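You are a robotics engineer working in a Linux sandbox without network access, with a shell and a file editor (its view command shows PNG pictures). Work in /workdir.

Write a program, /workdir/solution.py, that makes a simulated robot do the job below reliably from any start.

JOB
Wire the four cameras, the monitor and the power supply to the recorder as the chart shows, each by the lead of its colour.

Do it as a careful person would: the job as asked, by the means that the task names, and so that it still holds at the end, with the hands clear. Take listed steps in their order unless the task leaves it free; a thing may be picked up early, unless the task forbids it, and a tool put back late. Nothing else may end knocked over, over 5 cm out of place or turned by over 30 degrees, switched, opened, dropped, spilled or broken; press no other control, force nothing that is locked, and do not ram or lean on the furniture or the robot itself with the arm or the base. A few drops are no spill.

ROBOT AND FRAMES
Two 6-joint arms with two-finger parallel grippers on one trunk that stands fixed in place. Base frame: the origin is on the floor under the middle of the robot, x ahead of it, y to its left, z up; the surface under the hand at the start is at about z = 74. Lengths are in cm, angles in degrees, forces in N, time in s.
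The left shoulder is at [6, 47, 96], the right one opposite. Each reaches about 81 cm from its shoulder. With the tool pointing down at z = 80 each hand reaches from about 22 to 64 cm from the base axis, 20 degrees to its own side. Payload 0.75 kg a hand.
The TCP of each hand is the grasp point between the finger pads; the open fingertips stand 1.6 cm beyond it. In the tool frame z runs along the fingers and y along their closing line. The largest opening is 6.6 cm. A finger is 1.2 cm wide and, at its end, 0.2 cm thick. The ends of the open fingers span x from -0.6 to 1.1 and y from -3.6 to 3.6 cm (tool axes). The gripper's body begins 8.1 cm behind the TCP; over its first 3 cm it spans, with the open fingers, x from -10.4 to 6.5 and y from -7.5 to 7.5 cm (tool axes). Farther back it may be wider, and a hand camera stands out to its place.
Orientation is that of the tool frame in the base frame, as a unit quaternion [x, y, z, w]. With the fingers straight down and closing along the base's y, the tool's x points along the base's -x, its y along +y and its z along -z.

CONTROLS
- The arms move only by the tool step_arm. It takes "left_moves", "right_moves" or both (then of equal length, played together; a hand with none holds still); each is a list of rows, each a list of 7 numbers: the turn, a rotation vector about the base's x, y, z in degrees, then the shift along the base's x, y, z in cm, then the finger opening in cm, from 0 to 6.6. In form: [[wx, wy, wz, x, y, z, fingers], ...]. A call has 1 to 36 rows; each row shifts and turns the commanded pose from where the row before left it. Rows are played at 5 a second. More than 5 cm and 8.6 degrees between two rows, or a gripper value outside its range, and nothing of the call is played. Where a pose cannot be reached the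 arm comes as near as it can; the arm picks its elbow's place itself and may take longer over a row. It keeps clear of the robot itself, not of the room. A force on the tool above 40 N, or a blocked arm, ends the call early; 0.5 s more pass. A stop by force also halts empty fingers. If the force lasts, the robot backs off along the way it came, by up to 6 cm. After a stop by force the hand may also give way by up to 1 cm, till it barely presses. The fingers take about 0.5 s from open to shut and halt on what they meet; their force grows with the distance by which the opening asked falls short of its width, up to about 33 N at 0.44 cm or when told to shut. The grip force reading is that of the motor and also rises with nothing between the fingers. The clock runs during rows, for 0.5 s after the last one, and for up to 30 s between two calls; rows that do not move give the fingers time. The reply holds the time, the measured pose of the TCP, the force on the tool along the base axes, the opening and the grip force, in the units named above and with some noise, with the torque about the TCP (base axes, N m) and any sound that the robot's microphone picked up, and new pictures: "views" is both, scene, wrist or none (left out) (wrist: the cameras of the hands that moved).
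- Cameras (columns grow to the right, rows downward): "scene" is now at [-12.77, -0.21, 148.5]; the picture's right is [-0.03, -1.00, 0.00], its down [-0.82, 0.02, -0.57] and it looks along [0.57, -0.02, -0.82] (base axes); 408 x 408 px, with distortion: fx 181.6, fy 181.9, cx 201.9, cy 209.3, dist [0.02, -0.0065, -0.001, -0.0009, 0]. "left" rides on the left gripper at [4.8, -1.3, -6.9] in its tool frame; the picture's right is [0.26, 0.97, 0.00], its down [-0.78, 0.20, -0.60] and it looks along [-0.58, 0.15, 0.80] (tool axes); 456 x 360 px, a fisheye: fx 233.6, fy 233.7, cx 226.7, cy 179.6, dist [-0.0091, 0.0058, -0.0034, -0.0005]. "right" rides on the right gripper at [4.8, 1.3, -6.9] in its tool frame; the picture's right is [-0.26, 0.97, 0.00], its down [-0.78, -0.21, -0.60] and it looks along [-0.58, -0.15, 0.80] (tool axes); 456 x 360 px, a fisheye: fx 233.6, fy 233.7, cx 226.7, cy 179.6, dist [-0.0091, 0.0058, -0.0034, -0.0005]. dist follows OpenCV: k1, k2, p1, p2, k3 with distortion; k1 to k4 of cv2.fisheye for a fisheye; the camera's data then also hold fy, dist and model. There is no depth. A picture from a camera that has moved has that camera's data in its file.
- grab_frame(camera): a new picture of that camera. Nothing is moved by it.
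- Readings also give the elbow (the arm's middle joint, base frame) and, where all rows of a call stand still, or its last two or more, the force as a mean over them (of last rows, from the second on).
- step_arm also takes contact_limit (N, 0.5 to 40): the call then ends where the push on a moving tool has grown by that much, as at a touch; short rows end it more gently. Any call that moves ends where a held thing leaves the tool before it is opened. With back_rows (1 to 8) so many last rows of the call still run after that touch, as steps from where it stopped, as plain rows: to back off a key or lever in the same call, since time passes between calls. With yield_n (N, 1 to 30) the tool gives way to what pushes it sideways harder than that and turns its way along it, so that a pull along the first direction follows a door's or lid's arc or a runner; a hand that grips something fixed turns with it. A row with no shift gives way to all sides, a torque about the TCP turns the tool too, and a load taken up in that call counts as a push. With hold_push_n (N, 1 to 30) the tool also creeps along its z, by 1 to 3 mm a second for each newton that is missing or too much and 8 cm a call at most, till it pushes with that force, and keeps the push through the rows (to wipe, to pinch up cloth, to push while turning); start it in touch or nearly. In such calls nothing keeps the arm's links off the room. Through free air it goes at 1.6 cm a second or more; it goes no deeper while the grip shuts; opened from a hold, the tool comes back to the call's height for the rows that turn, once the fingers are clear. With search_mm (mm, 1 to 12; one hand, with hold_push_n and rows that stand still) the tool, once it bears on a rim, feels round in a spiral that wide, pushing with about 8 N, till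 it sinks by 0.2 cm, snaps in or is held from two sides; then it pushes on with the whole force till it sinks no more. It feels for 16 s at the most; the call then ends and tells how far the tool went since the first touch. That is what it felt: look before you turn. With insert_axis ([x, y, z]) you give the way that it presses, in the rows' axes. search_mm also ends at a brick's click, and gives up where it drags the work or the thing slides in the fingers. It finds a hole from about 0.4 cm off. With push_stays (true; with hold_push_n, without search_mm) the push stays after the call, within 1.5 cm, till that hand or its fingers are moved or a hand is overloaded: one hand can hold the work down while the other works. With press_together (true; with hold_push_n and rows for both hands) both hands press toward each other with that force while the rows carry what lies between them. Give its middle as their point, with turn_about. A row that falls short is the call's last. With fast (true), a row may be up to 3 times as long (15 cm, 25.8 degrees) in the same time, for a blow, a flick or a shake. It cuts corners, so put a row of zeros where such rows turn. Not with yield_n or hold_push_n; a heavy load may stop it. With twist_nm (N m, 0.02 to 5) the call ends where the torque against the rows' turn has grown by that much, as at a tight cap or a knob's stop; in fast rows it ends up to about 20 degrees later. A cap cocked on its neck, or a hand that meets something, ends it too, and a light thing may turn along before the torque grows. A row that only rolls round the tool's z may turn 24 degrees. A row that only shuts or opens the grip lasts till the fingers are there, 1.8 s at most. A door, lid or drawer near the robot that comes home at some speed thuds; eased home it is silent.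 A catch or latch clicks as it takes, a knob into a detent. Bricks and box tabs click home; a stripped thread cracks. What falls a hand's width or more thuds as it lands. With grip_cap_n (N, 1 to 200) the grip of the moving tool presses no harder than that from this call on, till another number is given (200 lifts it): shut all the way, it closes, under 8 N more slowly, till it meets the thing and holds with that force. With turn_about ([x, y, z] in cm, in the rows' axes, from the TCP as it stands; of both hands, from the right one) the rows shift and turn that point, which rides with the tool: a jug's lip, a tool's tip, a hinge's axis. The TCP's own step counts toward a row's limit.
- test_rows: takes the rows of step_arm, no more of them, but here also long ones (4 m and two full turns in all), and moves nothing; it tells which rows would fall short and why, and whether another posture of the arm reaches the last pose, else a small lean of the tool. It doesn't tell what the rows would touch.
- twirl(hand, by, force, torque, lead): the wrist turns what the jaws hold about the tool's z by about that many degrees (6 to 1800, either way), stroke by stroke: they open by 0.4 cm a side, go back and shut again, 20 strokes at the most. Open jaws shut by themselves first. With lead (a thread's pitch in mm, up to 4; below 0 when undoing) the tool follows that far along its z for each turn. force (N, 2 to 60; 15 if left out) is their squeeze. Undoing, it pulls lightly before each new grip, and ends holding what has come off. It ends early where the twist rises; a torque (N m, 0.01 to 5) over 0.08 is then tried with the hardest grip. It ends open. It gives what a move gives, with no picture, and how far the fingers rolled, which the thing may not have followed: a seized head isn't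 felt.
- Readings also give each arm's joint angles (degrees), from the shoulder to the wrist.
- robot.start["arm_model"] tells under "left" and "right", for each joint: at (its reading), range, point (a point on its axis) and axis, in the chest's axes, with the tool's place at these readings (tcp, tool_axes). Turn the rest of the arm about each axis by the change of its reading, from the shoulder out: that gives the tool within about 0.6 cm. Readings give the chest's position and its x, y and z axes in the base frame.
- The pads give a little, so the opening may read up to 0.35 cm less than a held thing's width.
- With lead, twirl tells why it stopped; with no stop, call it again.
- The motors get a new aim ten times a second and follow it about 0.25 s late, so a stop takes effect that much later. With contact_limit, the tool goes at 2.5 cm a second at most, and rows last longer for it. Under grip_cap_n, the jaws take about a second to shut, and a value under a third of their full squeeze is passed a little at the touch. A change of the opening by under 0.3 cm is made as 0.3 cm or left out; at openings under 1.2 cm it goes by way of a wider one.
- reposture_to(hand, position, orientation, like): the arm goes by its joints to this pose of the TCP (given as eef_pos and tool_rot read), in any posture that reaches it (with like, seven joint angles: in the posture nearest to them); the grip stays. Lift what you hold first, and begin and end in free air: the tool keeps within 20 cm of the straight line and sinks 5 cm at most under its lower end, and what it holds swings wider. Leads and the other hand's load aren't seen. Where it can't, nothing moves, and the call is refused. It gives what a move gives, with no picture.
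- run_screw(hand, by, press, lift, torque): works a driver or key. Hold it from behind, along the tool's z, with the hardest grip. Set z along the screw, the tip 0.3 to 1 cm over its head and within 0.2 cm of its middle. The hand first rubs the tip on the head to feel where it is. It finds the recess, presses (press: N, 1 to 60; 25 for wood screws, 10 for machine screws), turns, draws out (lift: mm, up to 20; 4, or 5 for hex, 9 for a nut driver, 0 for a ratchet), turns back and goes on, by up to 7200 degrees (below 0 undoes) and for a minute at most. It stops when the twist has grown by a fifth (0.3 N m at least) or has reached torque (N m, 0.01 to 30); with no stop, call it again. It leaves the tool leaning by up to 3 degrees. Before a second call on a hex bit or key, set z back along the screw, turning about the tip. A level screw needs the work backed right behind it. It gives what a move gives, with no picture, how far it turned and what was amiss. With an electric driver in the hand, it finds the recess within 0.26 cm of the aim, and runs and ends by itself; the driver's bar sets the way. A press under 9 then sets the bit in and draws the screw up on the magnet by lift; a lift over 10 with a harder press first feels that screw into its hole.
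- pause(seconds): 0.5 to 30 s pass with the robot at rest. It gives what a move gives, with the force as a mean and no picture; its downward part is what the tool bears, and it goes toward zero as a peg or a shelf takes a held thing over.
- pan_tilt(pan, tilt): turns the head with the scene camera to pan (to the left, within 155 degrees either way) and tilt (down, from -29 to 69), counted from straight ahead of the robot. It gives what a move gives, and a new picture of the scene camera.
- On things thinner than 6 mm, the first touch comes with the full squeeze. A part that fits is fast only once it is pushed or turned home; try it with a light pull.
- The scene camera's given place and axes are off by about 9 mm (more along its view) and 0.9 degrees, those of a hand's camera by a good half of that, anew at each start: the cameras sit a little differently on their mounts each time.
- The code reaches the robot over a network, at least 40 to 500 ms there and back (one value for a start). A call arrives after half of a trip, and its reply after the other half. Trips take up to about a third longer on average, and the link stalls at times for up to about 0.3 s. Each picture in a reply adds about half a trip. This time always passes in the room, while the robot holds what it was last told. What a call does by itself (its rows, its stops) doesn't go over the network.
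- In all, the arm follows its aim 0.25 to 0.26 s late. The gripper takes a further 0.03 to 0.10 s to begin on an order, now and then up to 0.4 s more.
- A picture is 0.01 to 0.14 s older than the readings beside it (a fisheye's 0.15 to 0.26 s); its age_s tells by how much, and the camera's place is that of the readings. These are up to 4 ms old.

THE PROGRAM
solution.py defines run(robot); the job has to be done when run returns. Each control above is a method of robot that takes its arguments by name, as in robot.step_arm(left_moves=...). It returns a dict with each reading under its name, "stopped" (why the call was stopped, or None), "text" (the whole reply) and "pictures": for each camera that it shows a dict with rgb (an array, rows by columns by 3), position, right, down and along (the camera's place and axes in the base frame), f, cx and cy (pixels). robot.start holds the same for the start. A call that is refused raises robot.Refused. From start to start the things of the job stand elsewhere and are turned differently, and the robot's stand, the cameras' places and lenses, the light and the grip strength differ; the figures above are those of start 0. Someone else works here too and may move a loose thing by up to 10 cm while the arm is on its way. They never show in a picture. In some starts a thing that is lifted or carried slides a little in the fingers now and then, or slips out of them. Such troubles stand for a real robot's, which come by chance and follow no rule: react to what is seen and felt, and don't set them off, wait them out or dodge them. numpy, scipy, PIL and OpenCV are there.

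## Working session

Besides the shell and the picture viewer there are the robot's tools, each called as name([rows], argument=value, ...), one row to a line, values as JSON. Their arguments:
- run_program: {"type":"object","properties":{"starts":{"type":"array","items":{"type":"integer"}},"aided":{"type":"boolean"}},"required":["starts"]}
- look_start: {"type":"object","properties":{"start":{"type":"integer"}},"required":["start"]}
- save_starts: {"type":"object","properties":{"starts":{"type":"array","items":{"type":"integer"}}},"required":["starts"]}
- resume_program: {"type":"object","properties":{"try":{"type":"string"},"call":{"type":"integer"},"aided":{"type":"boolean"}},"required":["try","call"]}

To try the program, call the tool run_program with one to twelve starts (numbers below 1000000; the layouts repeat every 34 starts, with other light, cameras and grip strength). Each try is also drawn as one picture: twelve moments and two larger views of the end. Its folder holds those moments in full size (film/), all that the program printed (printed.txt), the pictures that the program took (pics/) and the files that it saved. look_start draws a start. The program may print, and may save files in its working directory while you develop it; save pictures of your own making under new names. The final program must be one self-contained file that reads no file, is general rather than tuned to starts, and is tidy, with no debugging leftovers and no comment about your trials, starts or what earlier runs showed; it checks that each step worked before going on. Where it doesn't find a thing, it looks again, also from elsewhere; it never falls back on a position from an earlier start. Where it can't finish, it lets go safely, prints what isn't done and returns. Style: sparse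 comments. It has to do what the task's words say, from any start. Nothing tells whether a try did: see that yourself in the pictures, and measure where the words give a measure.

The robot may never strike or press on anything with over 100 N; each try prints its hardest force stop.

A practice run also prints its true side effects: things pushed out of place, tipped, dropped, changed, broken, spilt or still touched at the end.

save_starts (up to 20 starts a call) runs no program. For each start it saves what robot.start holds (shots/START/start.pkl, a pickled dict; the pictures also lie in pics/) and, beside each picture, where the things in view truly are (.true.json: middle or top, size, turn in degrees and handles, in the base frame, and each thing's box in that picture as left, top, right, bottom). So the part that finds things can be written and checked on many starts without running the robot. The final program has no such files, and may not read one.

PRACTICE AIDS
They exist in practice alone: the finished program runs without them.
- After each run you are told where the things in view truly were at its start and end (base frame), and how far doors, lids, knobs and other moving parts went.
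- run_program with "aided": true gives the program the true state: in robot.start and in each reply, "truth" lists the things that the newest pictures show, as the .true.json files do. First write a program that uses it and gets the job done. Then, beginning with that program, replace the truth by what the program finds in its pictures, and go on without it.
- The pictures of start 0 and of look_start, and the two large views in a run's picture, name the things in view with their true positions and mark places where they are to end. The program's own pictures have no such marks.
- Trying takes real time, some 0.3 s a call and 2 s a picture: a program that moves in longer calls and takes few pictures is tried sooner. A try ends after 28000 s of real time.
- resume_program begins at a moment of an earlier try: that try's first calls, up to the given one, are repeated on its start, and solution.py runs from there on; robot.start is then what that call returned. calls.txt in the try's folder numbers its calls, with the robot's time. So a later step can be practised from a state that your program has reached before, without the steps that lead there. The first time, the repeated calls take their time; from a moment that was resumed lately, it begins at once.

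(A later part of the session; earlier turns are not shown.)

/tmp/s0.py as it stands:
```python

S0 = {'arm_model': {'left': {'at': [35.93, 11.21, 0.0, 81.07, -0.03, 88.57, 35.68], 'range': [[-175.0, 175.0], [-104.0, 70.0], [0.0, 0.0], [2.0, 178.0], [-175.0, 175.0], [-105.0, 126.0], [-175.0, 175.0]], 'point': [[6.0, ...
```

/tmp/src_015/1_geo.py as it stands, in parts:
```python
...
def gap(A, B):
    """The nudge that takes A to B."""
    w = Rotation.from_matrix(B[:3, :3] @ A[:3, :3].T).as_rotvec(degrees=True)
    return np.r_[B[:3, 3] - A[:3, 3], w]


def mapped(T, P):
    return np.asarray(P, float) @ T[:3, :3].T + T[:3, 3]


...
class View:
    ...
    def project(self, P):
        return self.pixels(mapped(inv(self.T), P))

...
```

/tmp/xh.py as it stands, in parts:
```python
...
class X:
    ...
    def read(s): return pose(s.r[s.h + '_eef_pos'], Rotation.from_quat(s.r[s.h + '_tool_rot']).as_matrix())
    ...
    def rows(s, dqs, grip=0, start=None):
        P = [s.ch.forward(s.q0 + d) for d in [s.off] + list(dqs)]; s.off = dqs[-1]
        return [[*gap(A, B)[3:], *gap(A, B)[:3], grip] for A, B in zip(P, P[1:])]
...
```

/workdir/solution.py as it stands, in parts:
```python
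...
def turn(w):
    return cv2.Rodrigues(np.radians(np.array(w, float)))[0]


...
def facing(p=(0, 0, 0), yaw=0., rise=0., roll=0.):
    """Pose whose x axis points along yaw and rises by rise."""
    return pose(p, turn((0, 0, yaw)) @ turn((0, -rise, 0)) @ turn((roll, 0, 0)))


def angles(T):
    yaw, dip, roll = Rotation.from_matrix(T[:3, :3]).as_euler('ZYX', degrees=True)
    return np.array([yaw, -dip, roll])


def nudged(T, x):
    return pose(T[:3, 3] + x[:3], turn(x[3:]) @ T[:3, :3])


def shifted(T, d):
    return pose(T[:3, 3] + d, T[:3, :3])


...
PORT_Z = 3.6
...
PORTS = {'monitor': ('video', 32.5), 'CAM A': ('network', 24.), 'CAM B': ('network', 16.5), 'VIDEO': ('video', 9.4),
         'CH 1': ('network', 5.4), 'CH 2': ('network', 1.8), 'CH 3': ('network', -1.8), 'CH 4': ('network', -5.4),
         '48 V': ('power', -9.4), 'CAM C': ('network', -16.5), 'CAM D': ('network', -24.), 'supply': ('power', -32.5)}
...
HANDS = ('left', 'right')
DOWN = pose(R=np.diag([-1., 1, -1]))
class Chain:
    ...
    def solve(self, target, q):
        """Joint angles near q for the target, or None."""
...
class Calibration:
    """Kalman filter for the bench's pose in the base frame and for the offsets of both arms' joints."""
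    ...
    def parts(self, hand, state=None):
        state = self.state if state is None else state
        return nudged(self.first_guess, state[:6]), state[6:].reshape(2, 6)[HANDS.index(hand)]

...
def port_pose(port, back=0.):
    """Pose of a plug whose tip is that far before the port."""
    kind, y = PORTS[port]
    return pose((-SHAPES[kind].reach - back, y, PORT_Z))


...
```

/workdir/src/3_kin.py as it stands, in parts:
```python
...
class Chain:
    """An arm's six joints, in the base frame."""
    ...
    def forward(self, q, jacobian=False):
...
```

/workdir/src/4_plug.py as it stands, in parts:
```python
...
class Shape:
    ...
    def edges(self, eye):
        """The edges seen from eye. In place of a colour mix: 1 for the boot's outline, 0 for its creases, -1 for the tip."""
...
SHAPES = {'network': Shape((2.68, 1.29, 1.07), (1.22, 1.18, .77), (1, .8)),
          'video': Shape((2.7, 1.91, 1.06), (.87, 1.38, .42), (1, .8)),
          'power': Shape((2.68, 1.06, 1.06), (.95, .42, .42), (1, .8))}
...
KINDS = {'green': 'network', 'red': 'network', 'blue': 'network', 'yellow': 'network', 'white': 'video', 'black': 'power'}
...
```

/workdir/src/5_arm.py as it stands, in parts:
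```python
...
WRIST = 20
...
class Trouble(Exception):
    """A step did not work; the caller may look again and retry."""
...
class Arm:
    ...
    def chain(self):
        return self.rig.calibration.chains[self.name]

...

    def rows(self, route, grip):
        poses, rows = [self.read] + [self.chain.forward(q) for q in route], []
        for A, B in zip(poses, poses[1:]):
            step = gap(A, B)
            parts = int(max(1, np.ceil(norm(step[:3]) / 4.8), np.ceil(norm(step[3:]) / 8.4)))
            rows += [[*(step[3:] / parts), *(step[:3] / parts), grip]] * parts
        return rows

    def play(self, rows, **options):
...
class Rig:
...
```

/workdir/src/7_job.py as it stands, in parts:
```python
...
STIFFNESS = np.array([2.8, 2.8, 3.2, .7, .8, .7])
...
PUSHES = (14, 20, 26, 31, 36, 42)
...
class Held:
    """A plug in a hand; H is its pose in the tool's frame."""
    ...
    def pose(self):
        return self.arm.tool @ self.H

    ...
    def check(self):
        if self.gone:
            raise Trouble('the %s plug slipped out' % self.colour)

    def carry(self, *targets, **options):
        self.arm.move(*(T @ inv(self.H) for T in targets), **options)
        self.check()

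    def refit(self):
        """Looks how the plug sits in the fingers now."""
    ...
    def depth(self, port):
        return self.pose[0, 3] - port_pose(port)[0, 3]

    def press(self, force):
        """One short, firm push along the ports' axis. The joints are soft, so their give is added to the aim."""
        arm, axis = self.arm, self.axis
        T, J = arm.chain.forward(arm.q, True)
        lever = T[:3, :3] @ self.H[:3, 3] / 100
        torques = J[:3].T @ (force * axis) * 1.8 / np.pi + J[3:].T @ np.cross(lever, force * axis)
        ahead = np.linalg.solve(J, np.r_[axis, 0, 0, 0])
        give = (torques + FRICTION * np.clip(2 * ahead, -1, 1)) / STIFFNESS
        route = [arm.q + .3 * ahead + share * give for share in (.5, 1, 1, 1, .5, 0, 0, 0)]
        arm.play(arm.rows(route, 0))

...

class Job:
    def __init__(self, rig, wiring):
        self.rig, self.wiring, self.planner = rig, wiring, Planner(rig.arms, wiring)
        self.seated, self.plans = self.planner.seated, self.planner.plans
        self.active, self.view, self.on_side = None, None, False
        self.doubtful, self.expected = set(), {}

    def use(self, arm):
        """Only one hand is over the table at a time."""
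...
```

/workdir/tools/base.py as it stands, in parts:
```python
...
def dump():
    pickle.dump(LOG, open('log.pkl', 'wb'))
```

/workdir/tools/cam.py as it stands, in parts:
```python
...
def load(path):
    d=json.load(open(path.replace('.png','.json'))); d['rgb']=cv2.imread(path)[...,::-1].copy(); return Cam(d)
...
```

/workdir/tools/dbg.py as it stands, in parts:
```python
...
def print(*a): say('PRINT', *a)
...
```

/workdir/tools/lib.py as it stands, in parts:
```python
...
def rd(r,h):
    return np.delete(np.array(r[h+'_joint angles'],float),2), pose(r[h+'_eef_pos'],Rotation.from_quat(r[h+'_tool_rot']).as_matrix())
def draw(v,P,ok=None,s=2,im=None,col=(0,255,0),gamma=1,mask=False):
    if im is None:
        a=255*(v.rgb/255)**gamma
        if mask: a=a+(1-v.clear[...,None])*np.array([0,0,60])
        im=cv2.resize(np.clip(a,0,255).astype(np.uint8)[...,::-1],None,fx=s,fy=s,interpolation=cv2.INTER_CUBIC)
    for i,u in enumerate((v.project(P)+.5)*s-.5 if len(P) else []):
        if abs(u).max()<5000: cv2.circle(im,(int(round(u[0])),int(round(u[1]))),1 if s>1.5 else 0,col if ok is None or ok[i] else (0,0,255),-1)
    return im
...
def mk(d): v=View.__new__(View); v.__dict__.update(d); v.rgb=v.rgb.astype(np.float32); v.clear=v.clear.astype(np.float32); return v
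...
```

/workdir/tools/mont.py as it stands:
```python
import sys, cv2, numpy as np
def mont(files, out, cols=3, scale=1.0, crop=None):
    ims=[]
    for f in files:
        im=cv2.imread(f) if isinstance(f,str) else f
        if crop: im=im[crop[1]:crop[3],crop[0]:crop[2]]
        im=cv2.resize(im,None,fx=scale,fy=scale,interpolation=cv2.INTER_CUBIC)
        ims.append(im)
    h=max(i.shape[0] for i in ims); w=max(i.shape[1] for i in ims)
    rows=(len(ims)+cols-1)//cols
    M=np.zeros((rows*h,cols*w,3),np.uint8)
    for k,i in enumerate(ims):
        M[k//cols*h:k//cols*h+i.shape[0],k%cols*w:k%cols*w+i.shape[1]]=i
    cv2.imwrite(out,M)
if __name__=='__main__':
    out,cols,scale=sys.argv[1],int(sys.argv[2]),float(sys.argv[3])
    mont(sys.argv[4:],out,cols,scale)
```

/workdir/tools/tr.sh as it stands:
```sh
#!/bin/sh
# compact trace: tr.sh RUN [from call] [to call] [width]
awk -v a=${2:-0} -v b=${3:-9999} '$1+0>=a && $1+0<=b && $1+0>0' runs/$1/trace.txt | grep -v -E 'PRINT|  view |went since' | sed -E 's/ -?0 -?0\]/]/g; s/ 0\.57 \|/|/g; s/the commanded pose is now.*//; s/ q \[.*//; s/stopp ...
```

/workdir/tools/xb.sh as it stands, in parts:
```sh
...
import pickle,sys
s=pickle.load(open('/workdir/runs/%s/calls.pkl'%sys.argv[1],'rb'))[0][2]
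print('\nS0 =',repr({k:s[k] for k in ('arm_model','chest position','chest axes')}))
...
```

```bash
cd /workdir && cat > /tmp/k2.py <<'E'
exec(open('tools/lib.py').read())
X=pickle.load(open('runs/024_start6/x.pkl','rb')); S0=pickle.load(open('runs/019_start6/calls.pkl','rb'))[0][2]; h='right'; ch=Chain(S0,h)
def lag(r):
    q,T=rd(r,h); Tq,J=ch.forward(q,True); F=np.array(r.get(h+'_mean force',r[h+'_wrist_force'])); M=np.array(r[h+'_torque'])
    wc=mapped(Tq,(0,0,-20)); Jw=J[:3]+np.cross(J[3:].T*np.pi/180,wc-Tq[:3,3]).T
    return np.r_[-(Jw.T@F*1.8/np.pi)[:3], -(J[3:].T@M)[3:]]
for (_,a,_),(d,b,_) in zip(X,X[1:]):
    g=gap(rd(a,h)[1],rd(b,h)[1]); print('cmd%5.2f%5.2f%5.2f'%tuple(d),'| got%6.2f%6.2f%6.2f |%5.1f%5.1f%5.1f'%tuple(g),'| lag%5.2f%5.1f%5.1f%5.2f%5.2f%5.2f'%tuple(lag(b)))
E
python3 /tmp/k2.py
```

```text
cmd 0.00 0.00 0.00 | got -0.01 -0.01  0.03 |  0.0  0.0  0.0 | lag 0.21 -3.1  0.8-0.11 0.06-0.05
cmd 0.00 0.00 0.00 | got  0.00  0.00  0.04 |  0.0  0.0  0.0 | lag 0.10 -3.0  0.7-0.06 0.02-0.06
cmd 0.00 0.00 0.00 | got -0.01 -0.01  0.03 |  0.1 -0.0  0.0 | lag 0.10 -2.9  0.5-0.08 0.03-0.08
cmd 0.00 0.10 0.00 | got  0.01  0.01  0.04 | -0.1  0.0 -0.0 | lag 0.12 -2.8 -0.4-0.04 0.26-0.02
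cmd 0.00 0.10 0.00 | got  0.03 -0.01  0.10 | -0.0 -0.1 -0.0 | lag 0.27 -1.8 -1.6 0.02 0.25 0.00
cmd 0.00 0.10 0.00 | got  0.03  0.04  0.09 |  0.0  0.0 -0.1 | lag 0.18 -1.9 -1.7 0.05 0.28-0.01
cmd 0.00 0.10 0.00 | got  0.05  0.16  0.19 |  0.2 -0.0 -0.1 | lag 0.22 -1.2 -1.7 0.08 0.23 0.04
cmd 0.00 0.10 0.00 | got  0.00  0.24  0.23 |  0.1 -0.1  0.1 | lag 0.30 -0.2 -1.6 0.11 0.24 0.06
cmd 0.00 0.10 0.00 | got  0.05  0.23  0.21 |  0.2 -0.1 -0.1 | lag 0.31  0.1 -1.7 0.09 0.30 0.06
cmd 0.00 0.10 0.00 | got  0.04  0.06  0.06 |  0.1 -0.1  0.0 | lag 0.18  0.4 -1.6 0.05 0.27 0.01
cmd-0.00-0.10-0.00 | got  0.01  0.02  0.01 |  0.0  0.0  0.0 | lag 0.20  0.3 -0.7 0.06 0.08 0.06
cmd-0.00-0.10-0.00 | got -0.01  0.02  0.00 |  0.0  0.0  0.0 | lag-0.12 -0.2  1.0-0.03-0.26-0.03
cmd-0.00-0.10-0.00 | got -0.01 -0.02 -0.02 | -0.0 -0.0  0.1 | lag-0.14 -0.3  1.0-0.03-0.24 0.01
cmd-0.00-0.10-0.00 | got -0.10 -0.11 -0.15 | -0.1  0.1  0.1 | lag-0.05 -0.8  1.2-0.05-0.26-0.03
cmd-0.00-0.10-0.00 | got -0.08 -0.13 -0.13 | -0.1 -0.0  0.1 | lag-0.18 -1.1  1.2-0.12-0.25-0.08
cmd-0.00-0.10-0.00 | got -0.05 -0.09 -0.11 | -0.1  0.1 -0.0 | lag-0.17 -1.3  1.3-0.06-0.27-0.02
cmd-0.00-0.10-0.00 | got  0.01 -0.10 -0.08 |  0.0  0.0  0.0 | lag-0.24 -1.6  1.2-0.07-0.27-0.07
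cmd 0.00 0.10 0.00 | got  0.00 -0.02  0.01 |  0.0  0.0  0.0 | lag-0.21 -1.7  0.9-0.09-0.20-0.05
cmd 0.00 0.10 0.00 | got  0.01  0.01  0.02 |  0.0  0.0  0.0 | lag 0.04 -1.3 -1.0-0.05 0.25-0.05
cmd 0.00 0.10 0.00 | got  0.02  0.02  0.08 | -0.1  0.0 -0.0 | lag 0.10 -0.6 -1.5 0.07 0.27 0.05
cmd 0.00 0.10 0.00 | got  0.05  0.07  0.11 |  0.1 -0.1  0.0 | lag 0.40 -0.4 -1.6 0.04 0.25 0.03
cmd 0.00 0.10 0.00 | got  0.01  0.03  0.03 |  0.1  0.0  0.0 | lag 0.29 -0.4 -1.5 0.04 0.24 0.02
cmd 0.00 0.10 0.00 | got  0.05  0.07  0.09 |  0.0  0.0 -0.1 | lag 0.12 -0.1 -1.6 0.07 0.27 0.05
cmd 0.00 0.10 0.00 | got  0.08  0.13  0.11 |  0.1 -0.1 -0.1 | lag 0.08  0.5 -1.6 0.08 0.23 0.08
cmd 0.00 0.00 0.25 | got -0.03  0.05  0.15 | -0.1  0.1 -0.1 | lag 0.35  0.1 -1.6 0.08 0.29 0.06
cmd 0.00 0.00 0.25 | got -0.04 -0.03  0.01 | -0.1 -0.0  0.1 | lag 0.19 -0.9 -1.3 0.08 0.27 0.02
cmd 0.00 0.00 0.25 | got -0.01 -0.03  0.03 | -0.1  0.0 -0.1 | lag 0.35 -1.9 -1.0 0.12 0.30 0.05
cmd 0.00 0.00 0.25 | got -0.05 -0.05  0.03 | -0.4  0.2  0.0 | lag 0.18 -1.8 -1.7 0.07 0.29 0.05
cmd 0.00 0.00 0.25 | got -0.01  0.03  0.10 | -0.0 -0.0  0.1 | lag 0.08 -2.5 -1.4 0.08 0.28 0.04
cmd 0.00 0.00 0.25 | got -0.03 -0.03  0.05 | -0.1  0.1 -0.1 | lag 0.34 -2.6 -1.5 0.09 0.29 0.07
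cmd 0.00 0.00 0.25 | got -0.05 -0.05  0.06 | -0.2  0.1  0.1 | lag 0.25 -3.9 -1.4 0.06 0.30 0.03
cmd-0.00-0.00-0.25 | got  0.02  0.04  0.07 |  0.1 -0.0  0.0 | lag-0.04 -2.4 -0.3-0.03-0.25-0.03
cmd-0.00-0.00-0.25 | got  0.04  0.13  0.04 |  0.3 -0.1  0.1 | lag 0.03 -1.7  0.3-0.10-0.28-0.06
cmd-0.00-0.00-0.25 | got  0.05  0.07  0.02 |  0.3 -0.2  0.1 | lag-0.11 -1.0  0.8-0.07-0.25-0.05
cmd-0.00-0.00-0.25 | got  0.01  0.03  0.01 |  0.0  0.0 -0.1 | lag-0.00 -0.1  0.5-0.11-0.26-0.09
cmd-0.00-0.00-0.25 | got  0.05  0.11  0.01 |  0.3 -0.1  0.1 | lag-0.02  0.5  0.4-0.10-0.19-0.08
cmd-0.00-0.00-0.25 | got  0.01  0.00 -0.01 |  0.1 -0.1  0.0 | lag 0.06  1.0  0.5-0.12-0.24-0.07
cmd-0.00-0.00-0.25 | got  0.05  0.11  0.00 |  0.2 -0.1 -0.1 | lag-0.04  1.8  0.7-0.12-0.25-0.09
cmd 0.00 0.00 0.25 | got -0.01  0.00 -0.02 |  0.0  0.0  0.0 | lag-0.04  1.0 -0.3-0.01 0.16-0.00
cmd 0.00 0.00 0.25 | got -0.02 -0.05 -0.02 | -0.1 -0.0  0.1 | lag-0.05 -0.3  0.3 0.03 0.17-0.00
cmd 0.00 0.00 0.25 | got -0.07 -0.12 -0.01 | -0.5  0.2  0.0 | lag 0.12 -0.8 -0.8 0.10 0.28 0.05
cmd 0.00 0.00 0.25 | got -0.01 -0.06  0.00 | -0.1  0.0 -0.0 | lag 0.17 -1.3 -1.1 0.08 0.28 0.05
cmd 0.00 0.00 0.25 | got -0.02 -0.01  0.03 | -0.1  0.0 -0.1 | lag 0.10 -2.3 -0.5 0.08 0.26 0.04
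cmd 0.00 0.00 0.25 | got -0.05 -0.10  0.02 | -0.2  0.2  0.1 | lag 0.31 -2.8 -0.5 0.06 0.29 0.01
cmd 0.00 0.00 0.25 | got -0.07 -0.05  0.04 | -0.2  0.1  0.1 | lag 0.13 -3.5 -0.8 0.08 0.30 0.05
cmd 0.12 0.00 0.00 | got  0.01  0.01  0.05 |  0.0  0.0  0.0 | lag-0.07 -3.1 -0.6 0.08 0.07 0.02
cmd 0.12 0.00 0.00 | got  0.05  0.07  0.11 |  0.1 -0.0  0.1 | lag-0.08 -2.2 -1.2 0.13 0.18 0.08
cmd 0.12 0.00 0.00 | got  0.05  0.05  0.11 | -0.0 -0.0  0.1 | lag-0.04 -1.9 -1.6 0.09 0.27 0.04
cmd 0.12 0.00 0.00 | got  0.14  0.04  0.13 |  0.2 -0.1 -0.1 | lag-0.13 -1.6 -1.6 0.09 0.27 0.05
cmd 0.12 0.00 0.00 | got  0.06  0.02  0.06 |  0.0  0.0  0.0 | lag-0.14 -1.3 -1.7 0.05 0.24 0.02
cmd 0.12 0.00 0.00 | got  0.23  0.08  0.18 |  0.2 -0.1  0.0 | lag-0.11 -0.7 -1.7 0.10 0.28 0.06
cmd 0.12 0.00 0.00 | got  0.14  0.07  0.20 |  0.1  0.0  0.0 | lag-0.20 -0.2 -1.6 0.06 0.25 0.03
cmd-0.12-0.00-0.00 | got  0.02  0.02  0.03 |  0.1  0.0  0.0 | lag-0.21 -0.0 -1.5 0.08 0.27 0.05
cmd-0.12-0.00-0.00 | got  0.00  0.01  0.01 |  0.0 -0.1 -0.1 | lag 0.08 -0.9  0.3 0.01 0.05 0.02
cmd-0.12-0.00-0.00 | got  0.00 -0.01  0.00 |  0.0  0.0  0.0 | lag 0.05 -0.9  0.4 0.01 0.03 0.02
cmd-0.12-0.00-0.00 | got -0.07 -0.11 -0.13 | -0.2  0.1 -0.3 | lag 0.12 -1.3  1.1-0.06-0.15-0.03
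cmd-0.12-0.00-0.00 | got -0.12 -0.06 -0.10 | -0.1  0.1 -0.0 | lag-0.05 -1.6  1.1-0.12-0.25-0.05
cmd-0.12-0.00-0.00 | got -0.10  0.03  0.03 |  0.1 -0.1  0.0 | lag 0.10 -1.5  1.2-0.10-0.18-0.05
cmd-0.12-0.00-0.00 | got -0.24 -0.05 -0.19 | -0.2  0.1 -0.0 | lag 0.01 -1.9  1.2-0.12-0.27-0.08
cmd 0.12 0.00 0.00 | got  0.00  0.00  0.02 |  0.0  0.0  0.0 | lag-0.05 -1.7 -0.0-0.00-0.02-0.00
cmd 0.12 0.00 0.00 | got  0.01  0.02  0.02 |  0.1 -0.0  0.1 | lag-0.01 -1.3 -0.5-0.03-0.03-0.05
cmd 0.12 0.00 0.00 | got  0.04  0.00  0.02 | -0.1 -0.0  0.1 | lag-0.12 -1.2 -0.3-0.00-0.06-0.03
cmd 0.12 0.00 0.00 | got  0.12 -0.05  0.04 |  0.0 -0.1 -0.0 | lag-0.15 -0.5 -0.9 0.06-0.01 0.02
cmd 0.12 0.00 0.00 | got  0.12  0.06  0.14 |  0.2 -0.0  0.2 | lag-0.15 -0.4 -1.6 0.08 0.21 0.04
cmd 0.12 0.00 0.00 | got  0.15  0.11  0.16 |  0.2 -0.1  0.0 | lag-0.20  0.1 -1.2 0.07 0.03 0.02
cmd 0.12 0.00 0.00 | got  0.17  0.06  0.18 |  0.1 -0.1  0.0 | lag-0.08  0.3 -1.7 0.08 0.25 0.05
cmd-2.00 0.00 0.00 | got -1.77 -0.30 -0.87 | -0.9  0.5 -0.4 | lag 0.13 -3.2  1.2-0.14-0.29-0.11
cmd 2.00 0.00 0.00 | got  1.78  0.27  1.16 |  1.2 -0.6  0.3 | lag-0.14  1.4 -1.6 0.12 0.25 0.06
cmd-2.00 0.00 0.00 | got -1.82 -0.23 -1.17 | -1.1  0.6 -0.3 | lag 0.05 -3.0  1.2-0.08-0.23-0.05
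cmd 2.00 0.00 0.00 | got  1.93  0.35  1.12 |  1.1 -0.6  0.3 | lag 0.00  1.3 -1.6 0.09 0.28 0.07
cmd-2.00 0.00 0.00 | got -1.83 -0.41 -1.23 | -1.2  0.6 -0.3 | lag-0.02 -3.4  1.1-0.10-0.24-0.09
cmd 2.00 0.00 0.00 | got  1.75  0.27  1.29 |  1.1 -0.6  0.3 | lag-0.05  1.2 -1.6 0.10 0.26 0.06
cmd-2.00 0.00 0.00 | got -1.79 -0.31 -1.27 | -1.1  0.6 -0.4 | lag 0.09 -3.2  1.1-0.08-0.22-0.07
cmd 2.00 0.00 0.00 | got  1.75  0.42  1.16 |  1.2 -0.6  0.5 | lag-0.06  1.4 -1.5 0.12 0.25 0.03
cmd-2.00 0.00 0.00 | got -1.74 -0.36 -1.16 | -1.2  0.6 -0.5 | lag 0.26 -3.1  1.2-0.12-0.18-0.06
cmd 2.00 0.00 0.00 | got  1.71  0.32  1.28 |  1.2 -0.6  0.5 | lag-0.12  1.3 -1.6 0.06 0.26 0.03
cmd-2.00 0.00 0.00 | got -1.79 -0.17 -1.20 | -1.1  0.6 -0.3 | lag 0.07 -2.6  1.3-0.09-0.26-0.05
cmd 2.00 0.00 0.00 | got  1.84  0.20  1.20 |  1.1 -0.6  0.3 | lag-0.02  1.3 -1.6 0.13 0.28 0.08
cmd-2.00 0.00 0.00 | got -1.76 -0.31 -1.31 | -1.2  0.6 -0.3 | lag 0.07 -3.1  1.1-0.09-0.27-0.06
cmd 2.00 0.00 0.00 | got  1.78  0.28  1.26 |  1.2 -0.6  0.3 | lag-0.07  1.3 -1.6 0.11 0.26 0.08
cmd-2.00 0.00 0.00 | got -1.84 -0.32 -1.20 | -1.2  0.6 -0.3 | lag 0.16 -3.5  1.0-0.11-0.25-0.04
cmd 2.00 0.00 0.00 | got  1.74  0.31  1.18 |  1.2 -0.6  0.3 | lag 0.09  1.3 -1.6 0.05 0.26 0.03
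```

```bash
cd /workdir
cat > /tmp/xr.py <<'E'


import pickle
np.set_printoptions(precision=2, suppress=True, linewidth=190)
def restore(robot):
    rig = Rig.__new__(Rig); rig.robot, rig.time, rig.snaps = robot, 0, 0
    c = rig.calibration = Calibration(S0, np.array(V['bench'])); h = V['hand']; ch = c.chains[h]
    q, read, T0 = np.array(V['q']), np.array(V['read']), np.array(V['T0'])
    off = ch.solve(c.first_guess @ T0 @ inv(inv(ch.forward(q)) @ read), q) - q
    c.state[6:] = np.r_[off, off]; c.cov = c.cov * .01
    rig.arms = [Arm(rig, n) for n in HANDS]; arm = rig.arms[HANDS.index(h)]
    arm.mount, arm.stated_mount, arm.table, arm.grip = np.array(V['mount']), np.array(V['stated']), np.array(V['table']), 0
    held = Held(arm, V['colour'], arm.tool @ np.array(V['H'])); held.H = np.array(V['H'])
    return rig, arm, held
E
cat > tools/xr.sh <<'E'
#!/bin/sh
# xr.sh RUN VIEWNO experiment.py : resume-experiment build with a restored arm that holds a plug (restore(robot))
cd /workdir; python3 - "$1" "$2" > /tmp/s0.py <<'P'
import pickle,sys,numpy as np
inv=np.linalg.inv
s=pickle.load(open('/workdir/runs/%s/calls.pkl'%sys.argv[1],'rb'))[0][2]
print('\nS0 =',repr({k:s[k] for k in ('arm_model','chest position','chest axes')}))
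L=pickle.load(open('/workdir/runs/%s/log.pkl'%sys.argv[1],'rb'))[int(sys.argv[2])]; T0=L['view']['T']@inv(L['mount'])
V=dict(bench=L['bench'],hand=L['hand'],q=L['q'],read=L['read'],T0=T0,mount=L['mount'],stated=inv(L['read'])@L['view']['stated'],table=L['view']['table'],colour=L['fits'][-1][0],H=inv(T0)@L['fits'][-1][3])
print('V =',repr({k:v.tolist() if hasattr(v,'tolist') else v for k,v in V.items()})); print('# call',L['n'])
P
tail -1 /tmp/s0.py; cat src/[1-9]*.py /tmp/s0.py /tmp/xr.py $3 > solution.py; python3 -m py_compile solution.py
E
chmod +x tools/xr.sh; cp /tmp/xh.py /tmp/xr.py tools/
python3 - <<'E'
import re
p='/workdir/src/7_job.py'; s=open(p).read()
a=s.index("    def press(self, force):"); b=s.index("class Job:")
s=s[:a]+'''    def posed(self, port, back, lift=0., tilt=0.):
        """The plug's pose with its tip that far before and above the port, nose up by tilt."""
        return facing((-back, PORTS[port][1], PORT_Z + lift), rise=tilt) @ pose((-self.shape.reach, 0, 0))

    def joints(self, T, force, sway=0.):
        """Joint aims for the plug at T, pushing along the ports' axis: the joints are soft, so their give is added."""
        arm, calibration = self.arm, self.arm.rig.calibration
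        tool = T @ inv(self.H) @ pose((0, 0, -WRIST), turn((np.degrees(sway / WRIST), 0, 0))) @ pose((0, 0, WRIST))
        q = calibration.joints(arm.name, nudged(tool, -arm.bias), arm.q)
        if q is None:
            raise Trouble('the %s hand cannot reach' % arm.name)
        push = force * calibration.parts(arm.name)[0][:3, 0]
        tool, J = arm.chain.forward(q, True)
        lever = tool[:3, :3] @ self.H[:3, 3] / 100
        return q + (J[:3].T @ push * 1.8 / np.pi + J[3:].T @ np.cross(lever, push)) / STIFFNESS

    def steer(self, route):
        """Plays joint aims from the last aim on, which in contact is not where the arm stands."""
        stopped = self.arm.play(self.arm.rows(route, 0, self.aim))['stopped']
        self.aim = self.arm.read if stopped else self.arm.chain.forward(route[-1])
        self.check()

    def enter(self, port, tilt=8, force=3, sway=.55, high=.3, low=-.45, count=27):
        """Slides the tip down the face, swaying, till its lower edge drops into the hole."""
        self.aim = self.arm.read
        route = [self.joints(self.posed(port, back, high, tilt), push) for back, push in ((.5, 0), (.25, 0), (0, 0), (0, force / 2))]
        for i, lift in enumerate(np.linspace(high, low, count)):
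            route.append(self.joints(self.posed(port, -.3 * i / count, lift, tilt), force, sway * np.sin(i * np.pi / 3)))
        self.steer(route + [self.joints(self.posed(port, -.3, low, tilt), force)] * 2)
        return self.depth(port) > .1

    def push_home(self, port):
        """Straightens the plug in the hole and pushes harder and harder until it snaps in."""
        rig, trim = self.arm.rig, 0
        snaps = rig.snaps
        straight = lambda: pose(mapped(self.pose, (self.shape.reach, 0, 0))) @ pose((-self.shape.reach, 0, 0))
        for force in PUSHES:
            self.steer([self.joints(straight(), force) + trim] * 4)
            trim = trim + .7 * (self.joints(straight(), 0) - self.arm.q)
            if rig.snaps > snaps or not .05 < self.depth(port) < self.shape.tip[0] + .4:
                break
        return rig.snaps > snaps


'''+s[b:]
s=s.replace("        return self.pose[0, 3] - port_pose(port)[0, 3]","        return mapped(self.pose, (self.shape.reach, 0, 0))[0]")
open(p,'w').write(s)
p='/workdir/src/5_arm.py'; s=open(p).read()
s=s.replace("    def rows(self, route, grip):\n        poses, rows = [self.read] +","    def rows(self, route, grip, start=None):\n        poses, rows = [self.read if start is None else start] +")
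open(p,'w').write(s)
E
cat > /tmp/x8.py <<'E'
def st(held, port): return np.r_[mapped(held.pose, (held.shape.reach, 0, 0)) - (0, PORTS[port][1], PORT_Z), angles(held.pose)]
def run(robot):
    rig, arm, held = restore(robot); port = PORT
    for tilt in TILTS:
        held.carry(held.posed(port, 3.5, .6, tilt), stride=1.5)
        held.carry(held.posed(port, 2, .6, tilt), stride=1)
        held.carry(held.posed(port, .9, .35, tilt), stride=.7, rest=2)
        held.refit(); a = st(held, port)
        ok = held.enter(port, tilt); b = st(held, port)
        print('tilt', tilt, 'before', a, 'after', b, 'IN' if ok else '', angles(inv(held.H) @ DOWN)[1].round())
        held.steer([held.joints(shifted(held.pose, (-1.5, 0, 0)), 0)] * 3)
E
sed "1i PORT='CH 3'; TILTS=(0,8,4,0,8,4,0,8,4,8)" /tmp/x8.py > /tmp/x8b.py; tools/xr.sh 019_start6 26 /tmp/x8b.py
```

```text
# call 104
```

resume_program(try="019_start6", call=104)

```text
start 6: the program ran to its end; ended at 371 s after 60 calls; force stops 0; side effects: kit lead blue a is still touched; picture: runs/025_start6/film.png
truly, at the start (base frame, cm): green network lead middle [22.0, -4.8, 74.3]; green network plug middle [19.7, 17.3, 74.6], turned 6.0 degrees; green network plug middle [24.4, -26.9, 74.6], turned -174.0 degrees; white video lead middle [25.1, 4.5, 74.3]; white video plug middle [25.1, 26.5, 74.6], turned 0.0 degrees; white video plug middle [25.1, -17.6, 74.6], turned 180.0 degrees; red network lead middle [28.8, -1.2, 74.3]; red network plug middle [28.9, 21.1, 74.6], turned 0.0 degrees; red network plug middle [28.6, -23.4, 74.6], turned 180.0 degrees; blue network lead middle [36.7, -7.3, 74.3]; blue network plug middle [30.9, 14.2, 74.6], turned 11.0 degrees; blue network plug middle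 [42.7, -28.7, 74.6], turned -167.0 degrees; black power lead middle [34.5, -12.7, 74.4]; black power plug middle [34.7, 9.3, 74.7], turned -5.0 degrees; black power plug middle [37.0, -34.5, 74.6], turned -172.0 degrees; yellow network lead middle [35.8, 5.8, 74.5]
truly, at the end (base frame, cm): green network lead middle [22.0, -4.8, 74.3]; green network plug middle [19.7, 17.3, 74.6], turned 6.0 degrees; green network plug middle [24.4, -26.9, 74.6], turned -174.0 degrees; white video lead middle [24.9, 4.5, 74.3]; white video plug middle [25.1, 26.5, 74.6], turned 0.0 degrees; white video plug middle [25.0, -17.6, 74.6], turned -176.0 degrees; red network lead middle [26.7, -1.6, 74.3]; red network plug middle [28.9, 20.6, 74.6], turned -9.0 degrees; red network plug middle [27.1, -23.8, 74.6], turned -175.0 degrees; blue network lead middle [32.2, -14.3, 75.6]; blue network plug middle [41.6, -3.4, 76.6], turned -91.0 degrees; blue network plug middle [43.7, -25.6, 77.8], turned -89.0 degrees; black power lead middle [29.2, -14.3, 74.7]; black power plug middle [28.7, 7.4, 74.8], turned 5.0 degrees; black power plug middle [34.4, -34.8, 74.6], turned -147.0 degrees; yellow network lead middle [30.7, 1.2, 74.4]
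tilt 0 before [-0.64  0.57  1.9   0.16  0.97  1.36] after [0.38 0.12 0.08 0.01 0.65 0.25] IN 22.0
tilt 8 before [-0.85  0.38  1.49 -1.2   7.38  1.34] after [ 0.1   0.09  0.03 -0.37  7.94 -0.01]  23.0
tilt 4 before [-0.95  0.08  1.05 -1.07  4.19  1.28] after [ 0.29  0.09 -0.05 -0.81  4.15 -0.03] IN 23.0
tilt 0 before [-0.8   0.46  1.46  0.84  2.83  1.35] after [ 0.58  0.09  0.07 -0.32  0.82  0.09] IN 20.0
tilt 8 before [-0.61  0.66  1.81  0.62  7.31  0.64] after [ 0.24  0.06 -0.07 -0.21  8.44 -0.37] IN 22.0
tilt 4 before [-0.77  0.55  1.93 -0.26  5.97  1.76] after [ 0.3   0.09  0.05 -0.35  4.15 -0.18] IN 21.0
tilt 0 before [-0.74  0.34  1.29 -0.26  0.55  0.81] after [ 0.56  0.04  0.12 -0.05  0.39  0.17] IN 21.0
tilt 8 before [-0.6   0.34  1.45  0.34  6.68  0.64] after [ 0.19  0.09 -0.03 -0.53  8.31 -0.01] IN 23.0
tilt 4 before [-1.08 -0.02  0.9  -1.03  5.29  0.58] after [ 0.33  0.1  -0.07 -0.76  4.24 -0.49] IN 22.0
tilt 8 before [-0.8   0.43  1.67 -0.15 10.75  0.88] after [ 0.17  0.09 -0.01 -0.28  8.71  0.05] IN 20.0
```

```bash
cd /workdir && sh tools/tr.sh 019_start4 20 31 200; echo; sh tools/tr.sh 019_start24 44 54 200; echo; sh tools/tr.sh 019_start13 52 60 200
```

```text
 21 37 fit v8 black [-3.80 -28.92 0.69 | -89 -2 2] 0.95 (m 0.90 f 0.99 s 0.00 sur 0) true [ -4. -29.1 0.8] -89 0
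 24 42 take (<right p12 l6 f0 s-0.3 o2.4> [-3.89 -29.15 0.58 | -88 -1 -1] ) -> [-3.80 -28.92 0.69 | -89 -2 2] width 1.07 tool [-4.01 -28.79 0.40 | -88]
 24 42 pick (<right p12 l6 f0 s-0.3 o2.4>) -> held 1.07
 26 47 fit v9 black [-5.60 -32.53 3.49 | 1 -1 1] 0.74 (m 0.83 f 1.00 s 0.34 sh 0.46 sur 0) true [ -5.6 -32.6 3.7] 0 3
 26 47 fit_for (supply ) -> True tip [-0.45 0. -0.61] rel [-1. 14. -1.]
 28 49 fit v10 black [-3.24 -32.52 3.95 | 1 3 -0] 0.53 (m 0.75 f 0.92 s 0.59 sh 0.46 sur 2) true [ -2.9 -32.6 4. ] -1 4
 30 71 depth -0.07 tip [0.21 0.21]

 44 100 fit v13 black [-4.30 1.20 0.66 | 55 -5 -2] 0.97 (m 0.95 f 1.00 s 0.01 sur 0) true [-3.7 1.6 0.9] 55 -3
 46 104 take (<right p20 l0 f0 s0.0 o2.4> [-4.24 1.30 0.59 | 55 -2 0] ) -> [-4.30 1.20 0.66 | 55 -5 -2] width 1.09 tool [-4.24 1.24| 54]
 46 104 pick (<right p20 l0 f0 s0.0 o2.4>) -> held 1.09
 48 107 fit v14 black [-5.47 -9.71 3.20 | -1 -17 -2] 0.82 (m 0.77 f 1.00 s 0.12 sh 0.42 sur 1) true [-4.9 -9.4 3.8] 1 3
 48 107 fit_for (48 V ) -> True tip [0.05 0.04 0.2 ] rel [ 0. 43. 1.]
 51 114 fit v15 black [-3.33 -9.65 3.43 | -1 2 -0] 0.81 (m 0.77 f 0.92 s 0.07 sh 0.42 sur 0) true [-2.9 -9.4 4.1] 1 20
 53 136 depth 0.07 tip [ 0.14 -0.25]

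 53 119 take (<left p35 l0 f0 s0.0 o2.6> [-8.54 19.06 0.31 | 80 -2 0] ) -> [-8.69 19.18 0.45 | 80 -1 1] width 1.28 tool [-8.64 19.27 0.50 | 80]
 53 119 pick (<left p35 l0 f0 s0.0 o2.6>) -> held 1.28
 55 123 fit v16 yellow [-5.16 -4.86 3.50 | 1 -1 1] 0.94 (m 1.00 f 0.88 s 0.00 sh 0.52 sur 1) true [-5. -4.7 3.9] 1 0
 55 123 fit_for (CH 4 ) -> True tip [ 0.22 0. -0.17] rel [-1. 36. 0.]
 57 125 fit v17 yellow [-3.63 -5.53 3.44 | -1] 0.90 (m 0.91 f 0.90 s 0.00 sh 0.52 sur 0) true [-3.4 -5.3 3.8] 0 1
 59 145 depth 0.48 tip [ 0.03 -0.03]
 60 147 press (14) -> x 0.49 F [-6.1 7.3 6.2]
 60 147 depth 0.49 tip [ 0.01 -0.03]
```

```bash
cd /workdir && cat > /tmp/b.py <<'E'
exec(open('tools/lib.py').read())
ims=[]
for run,idx in (('019_start4',(9,10)),('019_start24',(14,15))):
    L=pickle.load(open('runs/%s/log.pkl'%run,'rb'))
    for i in idx:
        v=mk(L[i]['view']); T=L[i]['fits'][-1][3]
        x,y=v.project(mapped(T,(1,0,0))).astype(int)
        im=draw(v,[],s=4,gamma=.5)[4*y-220:4*y+150,4*x-180:4*x+180][::-1,::-1]; ims.append(im.copy())
        im=draw(v,mapped(T,SHAPES['power'].edges(mapped(inv(T),v.T[:3,3]))[:,:3]),s=4,gamma=.5,mask=True)[4*y-220:4*y+150,4*x-180:4*x+180][::-1,::-1]; ims.append(im.copy())
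mont(ims,'v/a.png',4)
E
python3 /tmp/b.py
```

```text
(no output)
```

View /workdir/v/a.png

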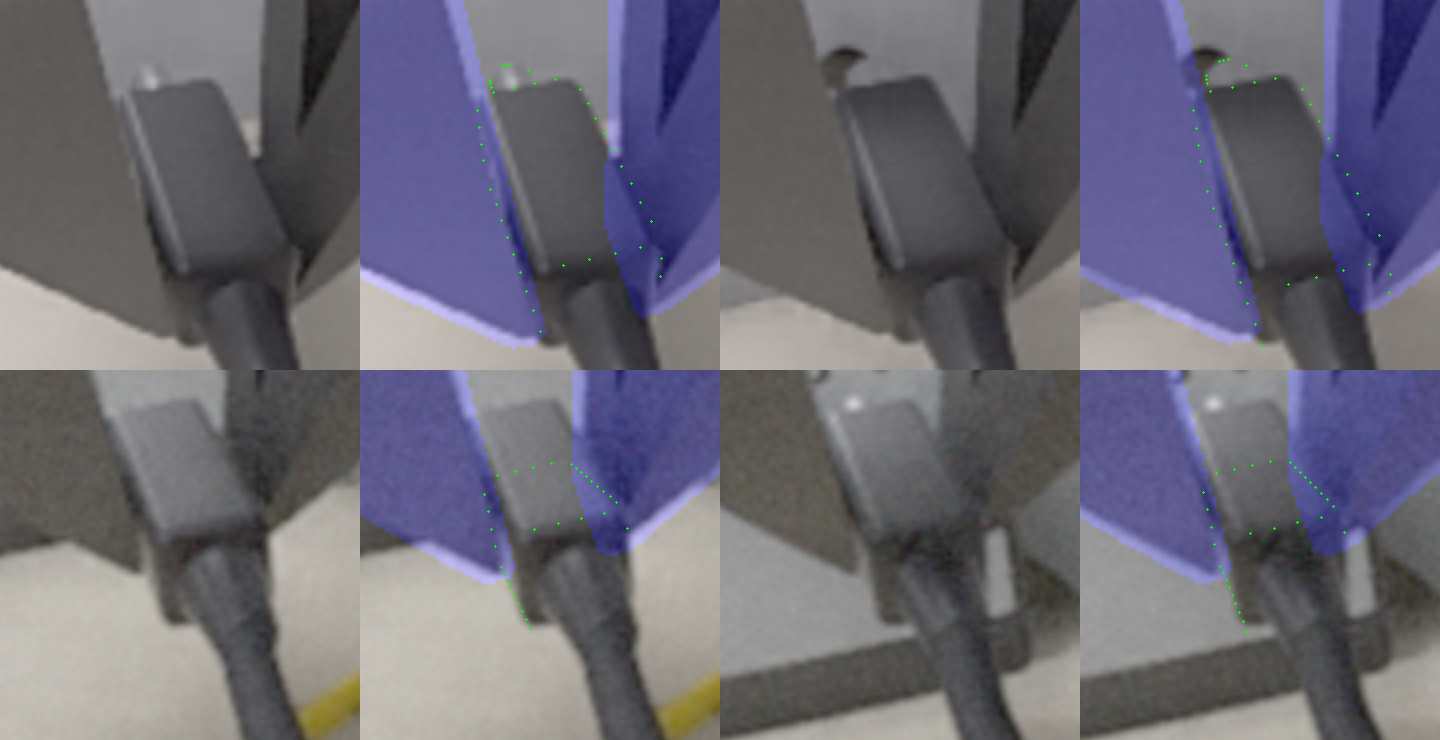

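```bash
cd /workdir && cat > /tmp/held_set.py <<'E'
exec(open('tools/lib.py').read())
out=[]
for run in sorted(glob.glob('runs/0*/log.pkl')):
    if int(run[5:8])<19: continue
    for i,e in enumerate(pickle.load(open(run,'rb'))):
        if len(e['fits'])==1 and tuple(e['fits'][0][2])==(.22,.1,.2,2.5,5,2):
            c,g,sd,T,sc=e['fits'][0]; tr=None
            cand=[t for t in (e['truth'] or []) if c in t['name'] and 'plug' in t['name']]
            if cand:
                B=inv(e['bench']); t=min(cand,key=lambda t:norm(mapped(B,t['centre'])-T[:3,3]))
                if norm(mapped(B,t['centre'])-T[:3,3])<3: tr=t['tilt']-90
            out.append((run[5:-8],i,c,e['view'],g,T,tr,e['mount']))
pickle.dump(out,open('/tmp/held.pkl','wb')); print(len(out))
for r in out: print(r[0],r[1],r[2],'guess %.0f fit %.0f true'%(angles(r[4])[1],angles(r[5])[1]),r[6],gap(r[4],r[5])[[0,2]])
E
python3 /tmp/held_set.py
```

```text
48
019_start13 9 yellow guess -2 fit -3 true None [ 0.03 -0.03]
019_start13 10 yellow guess 0 fit 1 true None [ 0.05 -0.03]
019_start13 11 yellow guess 1 fit 2 true None [-0.05  0.02]
019_start13 12 yellow guess -0 fit -1 true None [ 0.02 -0.  ]
019_start13 16 yellow guess -1 fit -1 true 0 [-0.12  0.08]
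019_start13 17 yellow guess -0 fit 0 true 1 [-0.03  0.02]
019_start13 18 yellow guess 2 fit -2 true -2 [-0.13 -0.16]
019_start13 19 yellow guess 1 fit -2 true -1 [-0.04  0.01]
019_start13 20 yellow guess -0 fit -2 true -1 [ 0.21 -0.19]
019_start13 21 yellow guess 0 fit 1 true 1 [ 0.05 -0.02]
019_start13 22 yellow guess 0 fit -13 true -15 [-0.05 -0.26]
019_start13 26 yellow guess 0 fit 9 true 12 [ 0.02 -0.06]
019_start13 27 yellow guess -0 fit 1 true 3 [ 0.13 -0.12]
019_start24 9 black guess -1 fit -1 true 3 [ 0.14 -0.02]
019_start24 10 black guess -0 fit -5 true 4 [ 0.09 -0.25]
019_start24 14 black guess 0 fit -17 true 3 [-0.   -0.51]
019_start24 15 black guess 1 fit 2 true 20 [-0.01 -0.01]
019_start24 16 black guess 1 fit -0 true 20 [0.02 0.04]
019_start24 17 black guess 0 fit 1 true 20 [0.   0.01]
019_start24 18 black guess 1 fit 9 true 22 [ 0.59 -0.11]
019_start24 22 black guess 0 fit -12 true 9 [0.23 0.16]
019_start3 9 yellow guess -1 fit -2 true None [ 0.08 -0.04]
019_start3 10 yellow guess -0 fit 1 true None [ 0.04 -0.03]
019_start4 9 black guess -2 fit -1 true 3 [-0.02  0.05]
019_start4 10 black guess 1 fit 3 true 4 [-0.38  0.18]
019_start4 11 black guess 1 fit 3 true 5 [-0.01  0.03]
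019_start4 12 black guess -0 fit 2 true 2 [ 0.08 -0.05]
019_start4 13 black guess 1 fit -1 true 4 [0.06 0.07]
019_start4 14 black guess -1 fit 29 true 5 [-0.5   0.11]
019_start4 15 black guess 1 fit -25 true -19 [ 0.31 -0.11]
019_start4 16 black guess -0 fit -2 true 6 [ 0.04 -0.02]
019_start4 20 black guess -1 fit -2 true 1 [-0.09  0.04]
019_start4 21 black guess 0 fit 1 true 3 [ 0.04 -0.03]
019_start4 22 black guess 1 fit 1 true 4 [-0.04  0.04]
019_start4 23 black guess -0 fit 35 true 3 [ 0.04 -0.34]
019_start4 24 black guess 1 fit -32 true -29 [ 0.33 -0.05]
019_start4 25 black guess -0 fit 30 true 3 [ 0.03 -0.34]
019_start6 9 blue guess -1 fit -2 true 1 [0.03 0.1 ]
019_start6 10 blue guess -0 fit -0 true 2 [ 0.04 -0.01]
019_start6 14 blue guess 0 fit 0 true 3 [ 0.13 -0.09]
019_start6 15 blue guess 0 fit -0 true 2 [-0.09  0.04]
019_start6 16 blue guess 2 fit -26 true -2 [-0.12 -0.7 ]
019_start6 20 blue guess -1 fit -4 true -1 [ 0.05 -0.02]
019_start6 21 blue guess 0 fit -1 true 3 [-0.   -0.04]
019_start6 25 blue guess 0 fit -2 true 0 [-0.05  0.09]
019_start6 26 blue guess -0 fit -0 true 1 [ 0.01 -0.  ]
019_start6 27 blue guess 0 fit -2 true -1 [0.17 0.04]
019_start6 28 blue guess 0 fit -2 true 2 [-0.    0.06]
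```

```bash
cd /workdir && cat > /tmp/b.py <<'E'
exec(open('tools/lib.py').read())
H=pickle.load(open('/tmp/held.pkl','rb')); ims=[]
for r in H:
    if (r[0][4:],r[1]) in (('start6',16),('start6',27),('start13',22),('start13',18),('start4',14),('start4',15),('start4',23),('start24',22)):
        v=mk(r[3]); T=r[5]; x,y=v.project(mapped(r[4],(1,0,0))).astype(int)
        im=draw(v,mapped(T,SHAPES[KINDS[r[2]]].edges(mapped(inv(T),v.T[:3,3]))[:,:3]),s=4,gamma=.55)[4*y-240:4*y+130,4*x-180:4*x+180][::-1,::-1].copy()
        cv2.putText(im,'%s v%d'%(r[0][4:],r[1]),(3,14),0,.5,(0,255,255)); ims.append(im)
mont(ims,'v/a.png',4)
E
python3 /tmp/b.py
```

```text
(no output)
```

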